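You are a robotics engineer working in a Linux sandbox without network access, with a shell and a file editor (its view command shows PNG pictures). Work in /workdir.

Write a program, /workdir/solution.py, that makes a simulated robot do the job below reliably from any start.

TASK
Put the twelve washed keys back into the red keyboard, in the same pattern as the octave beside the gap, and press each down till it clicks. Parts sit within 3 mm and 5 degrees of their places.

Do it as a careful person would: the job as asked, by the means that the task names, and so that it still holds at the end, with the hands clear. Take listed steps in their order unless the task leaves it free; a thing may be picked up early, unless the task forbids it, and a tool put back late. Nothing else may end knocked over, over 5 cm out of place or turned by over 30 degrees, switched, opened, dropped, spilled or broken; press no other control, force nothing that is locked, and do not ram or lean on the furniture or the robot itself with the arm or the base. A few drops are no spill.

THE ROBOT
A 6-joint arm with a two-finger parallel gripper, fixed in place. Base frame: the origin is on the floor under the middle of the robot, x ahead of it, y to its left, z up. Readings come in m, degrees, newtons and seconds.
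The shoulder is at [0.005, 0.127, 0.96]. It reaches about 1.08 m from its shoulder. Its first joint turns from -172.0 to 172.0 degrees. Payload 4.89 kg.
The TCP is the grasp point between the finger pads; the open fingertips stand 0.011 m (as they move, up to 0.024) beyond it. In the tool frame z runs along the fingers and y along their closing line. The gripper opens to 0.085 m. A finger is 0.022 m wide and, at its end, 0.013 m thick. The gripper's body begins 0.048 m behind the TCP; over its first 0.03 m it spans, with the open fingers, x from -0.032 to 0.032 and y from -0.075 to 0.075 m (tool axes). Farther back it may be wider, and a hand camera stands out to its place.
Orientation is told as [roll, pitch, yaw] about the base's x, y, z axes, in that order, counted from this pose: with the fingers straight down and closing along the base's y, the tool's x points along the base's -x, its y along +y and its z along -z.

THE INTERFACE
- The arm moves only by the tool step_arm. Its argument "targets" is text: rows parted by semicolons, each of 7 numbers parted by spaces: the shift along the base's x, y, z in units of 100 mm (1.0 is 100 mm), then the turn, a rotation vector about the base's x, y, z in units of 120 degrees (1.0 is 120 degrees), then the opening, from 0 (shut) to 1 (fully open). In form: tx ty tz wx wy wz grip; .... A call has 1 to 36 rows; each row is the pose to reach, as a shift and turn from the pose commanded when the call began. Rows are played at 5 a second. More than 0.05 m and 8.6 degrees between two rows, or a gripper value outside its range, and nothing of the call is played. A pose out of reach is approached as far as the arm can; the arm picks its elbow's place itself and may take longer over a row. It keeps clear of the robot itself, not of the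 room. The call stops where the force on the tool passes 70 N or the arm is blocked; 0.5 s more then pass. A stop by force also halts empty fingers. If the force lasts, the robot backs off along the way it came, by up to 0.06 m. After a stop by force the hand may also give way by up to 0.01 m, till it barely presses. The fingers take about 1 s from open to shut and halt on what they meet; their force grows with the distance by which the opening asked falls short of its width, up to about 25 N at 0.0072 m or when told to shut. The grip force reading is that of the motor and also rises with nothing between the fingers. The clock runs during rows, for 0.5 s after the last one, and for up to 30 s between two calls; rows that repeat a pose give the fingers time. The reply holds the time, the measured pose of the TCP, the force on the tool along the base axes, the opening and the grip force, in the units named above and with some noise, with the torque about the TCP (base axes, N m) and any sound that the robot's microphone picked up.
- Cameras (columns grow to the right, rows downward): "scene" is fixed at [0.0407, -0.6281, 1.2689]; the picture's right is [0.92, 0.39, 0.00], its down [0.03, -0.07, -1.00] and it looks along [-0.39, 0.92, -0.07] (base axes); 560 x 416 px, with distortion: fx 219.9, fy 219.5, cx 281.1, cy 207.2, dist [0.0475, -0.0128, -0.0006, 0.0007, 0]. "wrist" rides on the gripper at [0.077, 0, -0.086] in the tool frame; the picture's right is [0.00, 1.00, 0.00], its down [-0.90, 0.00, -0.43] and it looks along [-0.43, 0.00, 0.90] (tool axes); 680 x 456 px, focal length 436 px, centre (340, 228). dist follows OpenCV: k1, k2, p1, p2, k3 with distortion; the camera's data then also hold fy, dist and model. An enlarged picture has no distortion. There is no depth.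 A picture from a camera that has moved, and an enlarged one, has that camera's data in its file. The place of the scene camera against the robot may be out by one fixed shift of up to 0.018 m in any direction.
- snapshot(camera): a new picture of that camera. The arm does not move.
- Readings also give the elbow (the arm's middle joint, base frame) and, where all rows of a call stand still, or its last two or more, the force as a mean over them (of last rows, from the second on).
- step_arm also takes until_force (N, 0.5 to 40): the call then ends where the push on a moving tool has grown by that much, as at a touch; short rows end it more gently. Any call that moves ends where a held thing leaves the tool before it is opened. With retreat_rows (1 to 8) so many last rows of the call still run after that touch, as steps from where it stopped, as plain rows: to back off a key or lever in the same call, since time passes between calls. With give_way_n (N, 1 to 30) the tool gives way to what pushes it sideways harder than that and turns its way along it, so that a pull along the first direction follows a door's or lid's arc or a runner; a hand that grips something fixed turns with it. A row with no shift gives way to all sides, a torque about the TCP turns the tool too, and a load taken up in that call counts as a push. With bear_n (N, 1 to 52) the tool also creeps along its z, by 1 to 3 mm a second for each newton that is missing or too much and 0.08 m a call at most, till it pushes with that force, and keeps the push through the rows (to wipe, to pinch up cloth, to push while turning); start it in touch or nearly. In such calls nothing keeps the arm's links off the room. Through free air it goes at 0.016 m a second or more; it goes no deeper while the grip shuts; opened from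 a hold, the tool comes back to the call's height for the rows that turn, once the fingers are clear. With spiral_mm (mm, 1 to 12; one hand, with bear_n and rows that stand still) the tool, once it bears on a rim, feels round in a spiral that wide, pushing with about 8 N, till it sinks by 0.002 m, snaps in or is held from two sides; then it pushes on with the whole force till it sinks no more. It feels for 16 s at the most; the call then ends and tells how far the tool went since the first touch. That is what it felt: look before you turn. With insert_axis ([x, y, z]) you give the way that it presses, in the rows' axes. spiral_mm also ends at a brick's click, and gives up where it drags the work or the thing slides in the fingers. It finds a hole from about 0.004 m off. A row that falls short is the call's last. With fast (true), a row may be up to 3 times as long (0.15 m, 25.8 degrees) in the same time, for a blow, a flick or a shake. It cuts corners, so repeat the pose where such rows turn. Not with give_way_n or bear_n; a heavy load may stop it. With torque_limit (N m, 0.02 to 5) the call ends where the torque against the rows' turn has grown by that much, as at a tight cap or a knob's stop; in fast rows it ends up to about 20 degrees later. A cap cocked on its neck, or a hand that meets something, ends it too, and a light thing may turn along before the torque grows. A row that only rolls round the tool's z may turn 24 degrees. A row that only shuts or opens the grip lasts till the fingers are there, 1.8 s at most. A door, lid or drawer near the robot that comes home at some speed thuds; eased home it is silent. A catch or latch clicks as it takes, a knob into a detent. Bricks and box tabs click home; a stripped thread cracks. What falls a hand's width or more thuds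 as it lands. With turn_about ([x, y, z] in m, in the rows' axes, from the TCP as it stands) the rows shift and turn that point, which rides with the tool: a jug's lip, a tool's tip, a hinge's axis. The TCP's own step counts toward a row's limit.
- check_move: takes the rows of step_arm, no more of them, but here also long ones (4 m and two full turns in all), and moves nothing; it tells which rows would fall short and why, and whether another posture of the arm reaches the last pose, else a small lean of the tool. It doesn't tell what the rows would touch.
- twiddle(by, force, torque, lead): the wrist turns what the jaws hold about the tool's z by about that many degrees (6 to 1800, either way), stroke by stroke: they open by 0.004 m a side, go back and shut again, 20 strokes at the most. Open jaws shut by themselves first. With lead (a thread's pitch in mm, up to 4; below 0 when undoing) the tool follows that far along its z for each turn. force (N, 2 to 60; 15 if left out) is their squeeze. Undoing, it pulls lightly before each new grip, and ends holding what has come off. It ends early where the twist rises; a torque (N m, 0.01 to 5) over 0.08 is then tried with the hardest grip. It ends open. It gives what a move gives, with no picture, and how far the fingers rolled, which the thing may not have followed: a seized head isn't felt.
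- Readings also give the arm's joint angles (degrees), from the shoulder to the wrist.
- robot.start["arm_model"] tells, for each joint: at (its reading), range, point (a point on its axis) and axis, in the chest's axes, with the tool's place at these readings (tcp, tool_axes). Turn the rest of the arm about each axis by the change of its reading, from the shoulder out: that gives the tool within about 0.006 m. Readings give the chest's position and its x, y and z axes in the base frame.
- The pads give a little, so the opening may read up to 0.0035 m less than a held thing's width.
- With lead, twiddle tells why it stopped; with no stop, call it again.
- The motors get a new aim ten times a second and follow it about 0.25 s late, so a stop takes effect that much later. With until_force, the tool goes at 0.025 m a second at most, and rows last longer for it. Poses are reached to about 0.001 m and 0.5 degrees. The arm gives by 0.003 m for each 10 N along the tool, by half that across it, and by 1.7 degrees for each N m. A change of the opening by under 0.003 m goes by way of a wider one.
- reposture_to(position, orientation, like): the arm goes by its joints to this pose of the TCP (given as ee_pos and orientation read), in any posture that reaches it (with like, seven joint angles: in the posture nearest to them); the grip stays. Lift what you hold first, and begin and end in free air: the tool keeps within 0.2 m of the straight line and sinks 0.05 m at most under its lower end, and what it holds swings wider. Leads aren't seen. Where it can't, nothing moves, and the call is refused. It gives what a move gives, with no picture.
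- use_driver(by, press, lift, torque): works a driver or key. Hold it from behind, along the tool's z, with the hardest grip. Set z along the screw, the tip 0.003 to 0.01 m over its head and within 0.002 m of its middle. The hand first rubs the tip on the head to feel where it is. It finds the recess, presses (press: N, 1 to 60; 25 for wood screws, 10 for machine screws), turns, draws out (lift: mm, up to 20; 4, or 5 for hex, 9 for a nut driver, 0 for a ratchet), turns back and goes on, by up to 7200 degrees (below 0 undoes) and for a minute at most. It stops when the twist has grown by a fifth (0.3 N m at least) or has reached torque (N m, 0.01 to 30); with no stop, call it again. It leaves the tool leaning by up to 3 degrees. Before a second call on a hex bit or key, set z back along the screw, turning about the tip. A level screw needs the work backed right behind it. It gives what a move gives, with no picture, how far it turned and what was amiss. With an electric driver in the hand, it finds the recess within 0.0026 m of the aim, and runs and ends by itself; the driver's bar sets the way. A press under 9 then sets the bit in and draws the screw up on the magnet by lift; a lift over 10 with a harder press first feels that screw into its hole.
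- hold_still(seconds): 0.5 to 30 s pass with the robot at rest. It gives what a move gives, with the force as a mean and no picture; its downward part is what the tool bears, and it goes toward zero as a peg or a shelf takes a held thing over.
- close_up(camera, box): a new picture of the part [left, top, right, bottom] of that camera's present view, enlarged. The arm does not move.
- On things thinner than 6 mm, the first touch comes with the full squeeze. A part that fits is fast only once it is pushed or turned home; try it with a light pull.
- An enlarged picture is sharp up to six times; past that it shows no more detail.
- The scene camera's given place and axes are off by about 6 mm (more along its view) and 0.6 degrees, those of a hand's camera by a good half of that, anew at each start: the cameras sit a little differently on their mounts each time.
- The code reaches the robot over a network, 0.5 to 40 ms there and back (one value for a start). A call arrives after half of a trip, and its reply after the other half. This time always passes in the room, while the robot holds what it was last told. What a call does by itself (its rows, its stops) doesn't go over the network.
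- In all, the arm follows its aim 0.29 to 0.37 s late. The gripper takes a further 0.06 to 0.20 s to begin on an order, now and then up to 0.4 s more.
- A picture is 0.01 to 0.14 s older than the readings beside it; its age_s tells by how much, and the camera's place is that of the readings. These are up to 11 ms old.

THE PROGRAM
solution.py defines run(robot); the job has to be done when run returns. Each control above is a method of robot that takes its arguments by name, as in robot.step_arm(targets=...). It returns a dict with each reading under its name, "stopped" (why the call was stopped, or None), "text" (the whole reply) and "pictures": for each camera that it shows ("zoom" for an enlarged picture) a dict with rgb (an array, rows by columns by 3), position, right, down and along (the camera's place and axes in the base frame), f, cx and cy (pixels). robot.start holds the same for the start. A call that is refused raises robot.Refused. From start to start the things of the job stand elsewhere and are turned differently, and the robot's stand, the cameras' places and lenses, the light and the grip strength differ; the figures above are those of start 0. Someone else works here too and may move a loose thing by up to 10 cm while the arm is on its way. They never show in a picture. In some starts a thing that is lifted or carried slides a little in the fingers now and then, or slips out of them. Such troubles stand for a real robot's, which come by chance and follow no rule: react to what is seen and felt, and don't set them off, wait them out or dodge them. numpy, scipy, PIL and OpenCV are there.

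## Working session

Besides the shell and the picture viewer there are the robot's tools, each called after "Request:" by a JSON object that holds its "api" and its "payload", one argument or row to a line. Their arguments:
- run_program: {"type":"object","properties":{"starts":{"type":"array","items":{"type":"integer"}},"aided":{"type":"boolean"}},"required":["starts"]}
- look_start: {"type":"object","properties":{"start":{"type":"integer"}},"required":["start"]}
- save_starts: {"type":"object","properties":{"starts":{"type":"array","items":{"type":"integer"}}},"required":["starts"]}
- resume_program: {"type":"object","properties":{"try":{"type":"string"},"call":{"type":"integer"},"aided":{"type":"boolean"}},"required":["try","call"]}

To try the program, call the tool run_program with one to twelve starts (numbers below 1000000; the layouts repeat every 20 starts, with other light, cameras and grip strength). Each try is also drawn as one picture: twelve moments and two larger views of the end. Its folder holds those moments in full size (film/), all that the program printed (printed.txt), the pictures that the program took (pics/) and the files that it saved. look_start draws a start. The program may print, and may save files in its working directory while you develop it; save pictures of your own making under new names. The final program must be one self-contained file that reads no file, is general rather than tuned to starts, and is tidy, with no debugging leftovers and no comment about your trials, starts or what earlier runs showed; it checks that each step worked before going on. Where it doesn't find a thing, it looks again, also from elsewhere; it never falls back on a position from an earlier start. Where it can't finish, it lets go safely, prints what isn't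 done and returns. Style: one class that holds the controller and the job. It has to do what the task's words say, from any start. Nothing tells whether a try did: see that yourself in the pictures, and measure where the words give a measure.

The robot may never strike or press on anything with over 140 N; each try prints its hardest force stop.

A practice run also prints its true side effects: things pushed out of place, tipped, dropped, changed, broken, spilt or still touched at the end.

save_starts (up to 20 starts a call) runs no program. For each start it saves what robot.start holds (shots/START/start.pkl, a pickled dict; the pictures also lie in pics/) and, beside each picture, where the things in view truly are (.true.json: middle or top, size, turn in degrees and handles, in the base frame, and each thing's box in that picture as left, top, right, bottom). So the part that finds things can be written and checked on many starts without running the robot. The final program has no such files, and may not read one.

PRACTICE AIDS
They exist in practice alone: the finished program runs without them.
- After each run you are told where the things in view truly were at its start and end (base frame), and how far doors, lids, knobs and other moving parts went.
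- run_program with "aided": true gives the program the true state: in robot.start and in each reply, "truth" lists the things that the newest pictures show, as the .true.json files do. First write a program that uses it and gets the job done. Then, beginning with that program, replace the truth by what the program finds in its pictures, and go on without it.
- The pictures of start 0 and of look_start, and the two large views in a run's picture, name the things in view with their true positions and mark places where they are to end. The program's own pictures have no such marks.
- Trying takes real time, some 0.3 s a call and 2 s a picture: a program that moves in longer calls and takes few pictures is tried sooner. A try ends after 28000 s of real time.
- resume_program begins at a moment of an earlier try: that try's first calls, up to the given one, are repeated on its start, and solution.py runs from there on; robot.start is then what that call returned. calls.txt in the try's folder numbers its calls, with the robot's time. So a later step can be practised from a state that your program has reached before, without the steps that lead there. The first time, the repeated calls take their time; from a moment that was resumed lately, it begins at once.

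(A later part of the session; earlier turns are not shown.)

View /workdir/runs/043_start337/film.png

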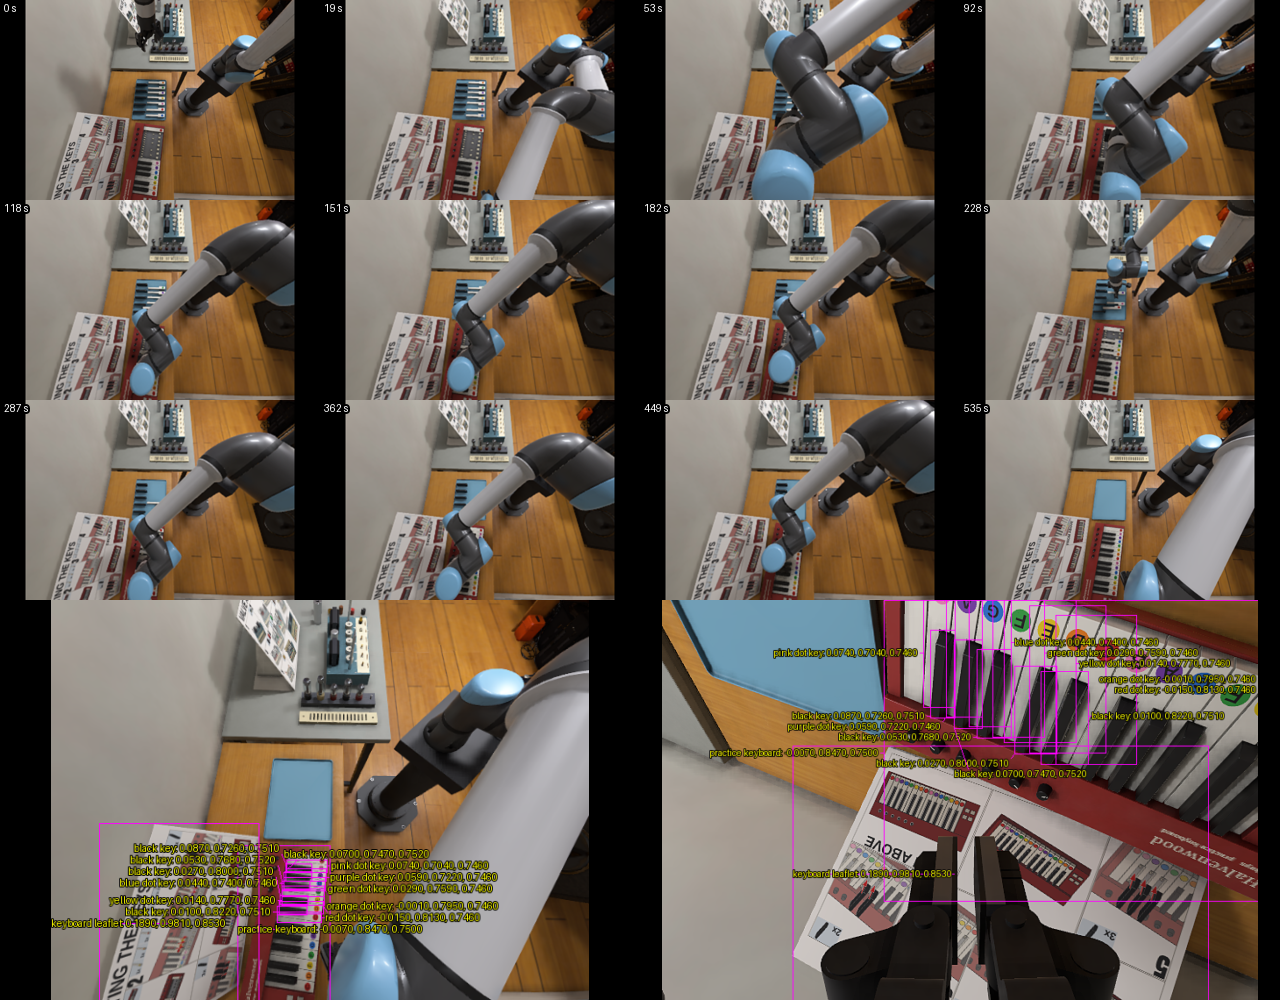

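```bash
cd /workdir; python3 -c "
from PIL import Image, ImageDraw
names=['048','055','062','071','081','084']
W,H=680,456
m=Image.new('RGB',(W*3,H*2))
for i,n in enumerate(names):
    im=Image.open(f'runs/043_start337/pics/{n}_wrist.png').convert('RGB').resize((W,H))
    ImageDraw.Draw(im).text((8,8),n,fill=(255,255,0))
    m.paste(im,((i%3)*W,(i//3)*H))
m.resize((1530,684)).save('dev/look337.png')
"; sed -n 60,72p runs/043_start337/calls.txt; sed -n 1110,1125p solution.py
```

```text
60 63.3 s check_move
61 65.9 s step_arm
62 65.9 s snapshot
63 66.2 s check_move
64 69.0 s step_arm
65 69.0 s snapshot
66 69.1 s check_move
67 71.2 s step_arm
68 71.2 s snapshot
69 71.2 s check_move
70 73.5 s step_arm
71 73.5 s snapshot
72 73.6 s check_move
    # Taking and setting down.

    def take(self, key, grip, width):
        """Comes down on a key and closes the fingers; grip is the tool's pose in the axes of the key laid flat."""
        target, spread = key.varied(roll=key.roll) @ grip, key.spread(width)
        rise = key.corners[:, 2].max() + 4 - apply(target, hand_points(width))[:, 2].min()
        self.opening = spread + 8
        self.align(raised(target, rise), 0.6, 1.0)
        self.lower_to(target[2, 3], 5, 3)
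        if self.tool[2, 3] > target[2, 3] + 2:
            raise Setback("the fingers met something beside the key")
        self.set_fingers(0)
        if not width - 2.5 < self.gap < spread + 2.5:
            raise Setback("the fingers did not close on the key")
        self.held = Key(key.model, np.linalg.inv(grip @ pose(offset(target, self.tool)[:3] * (X + Z))))
```

View /workdir/dev/look337.png

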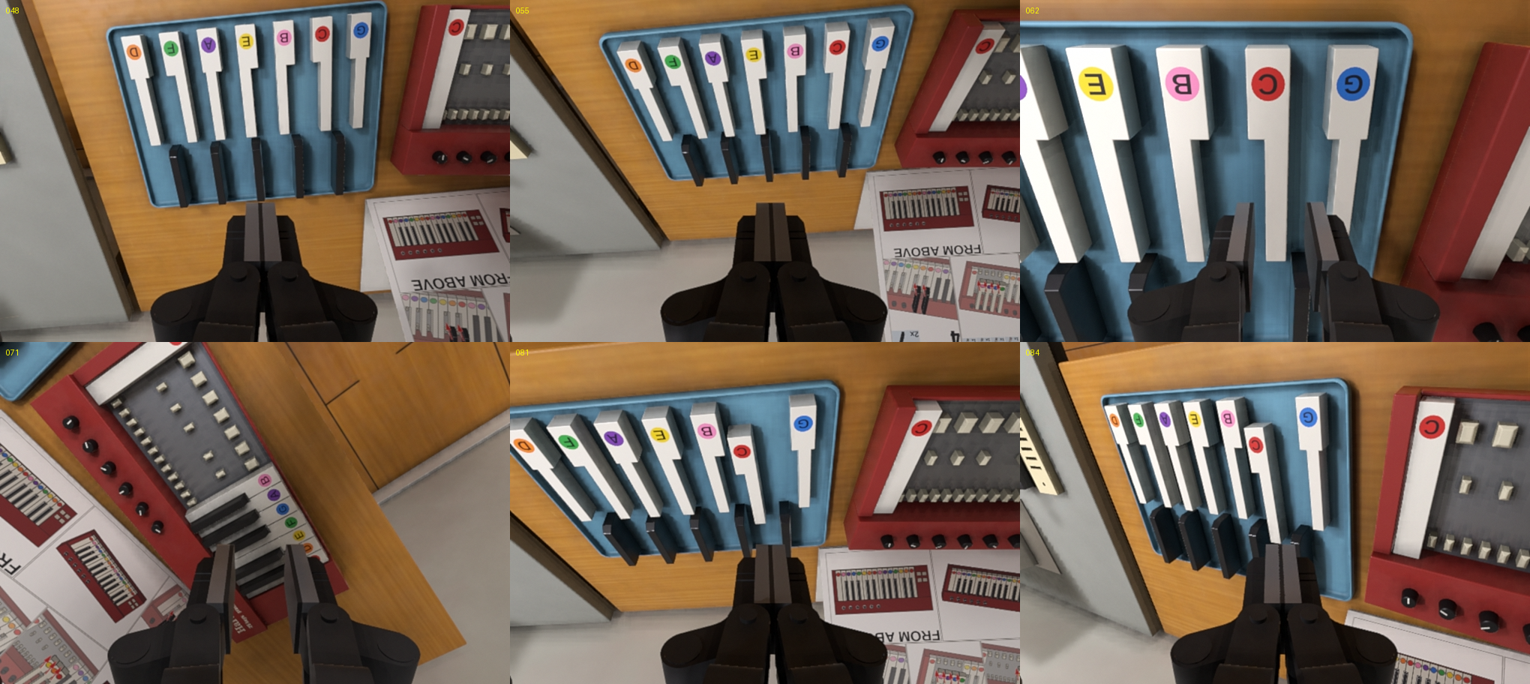

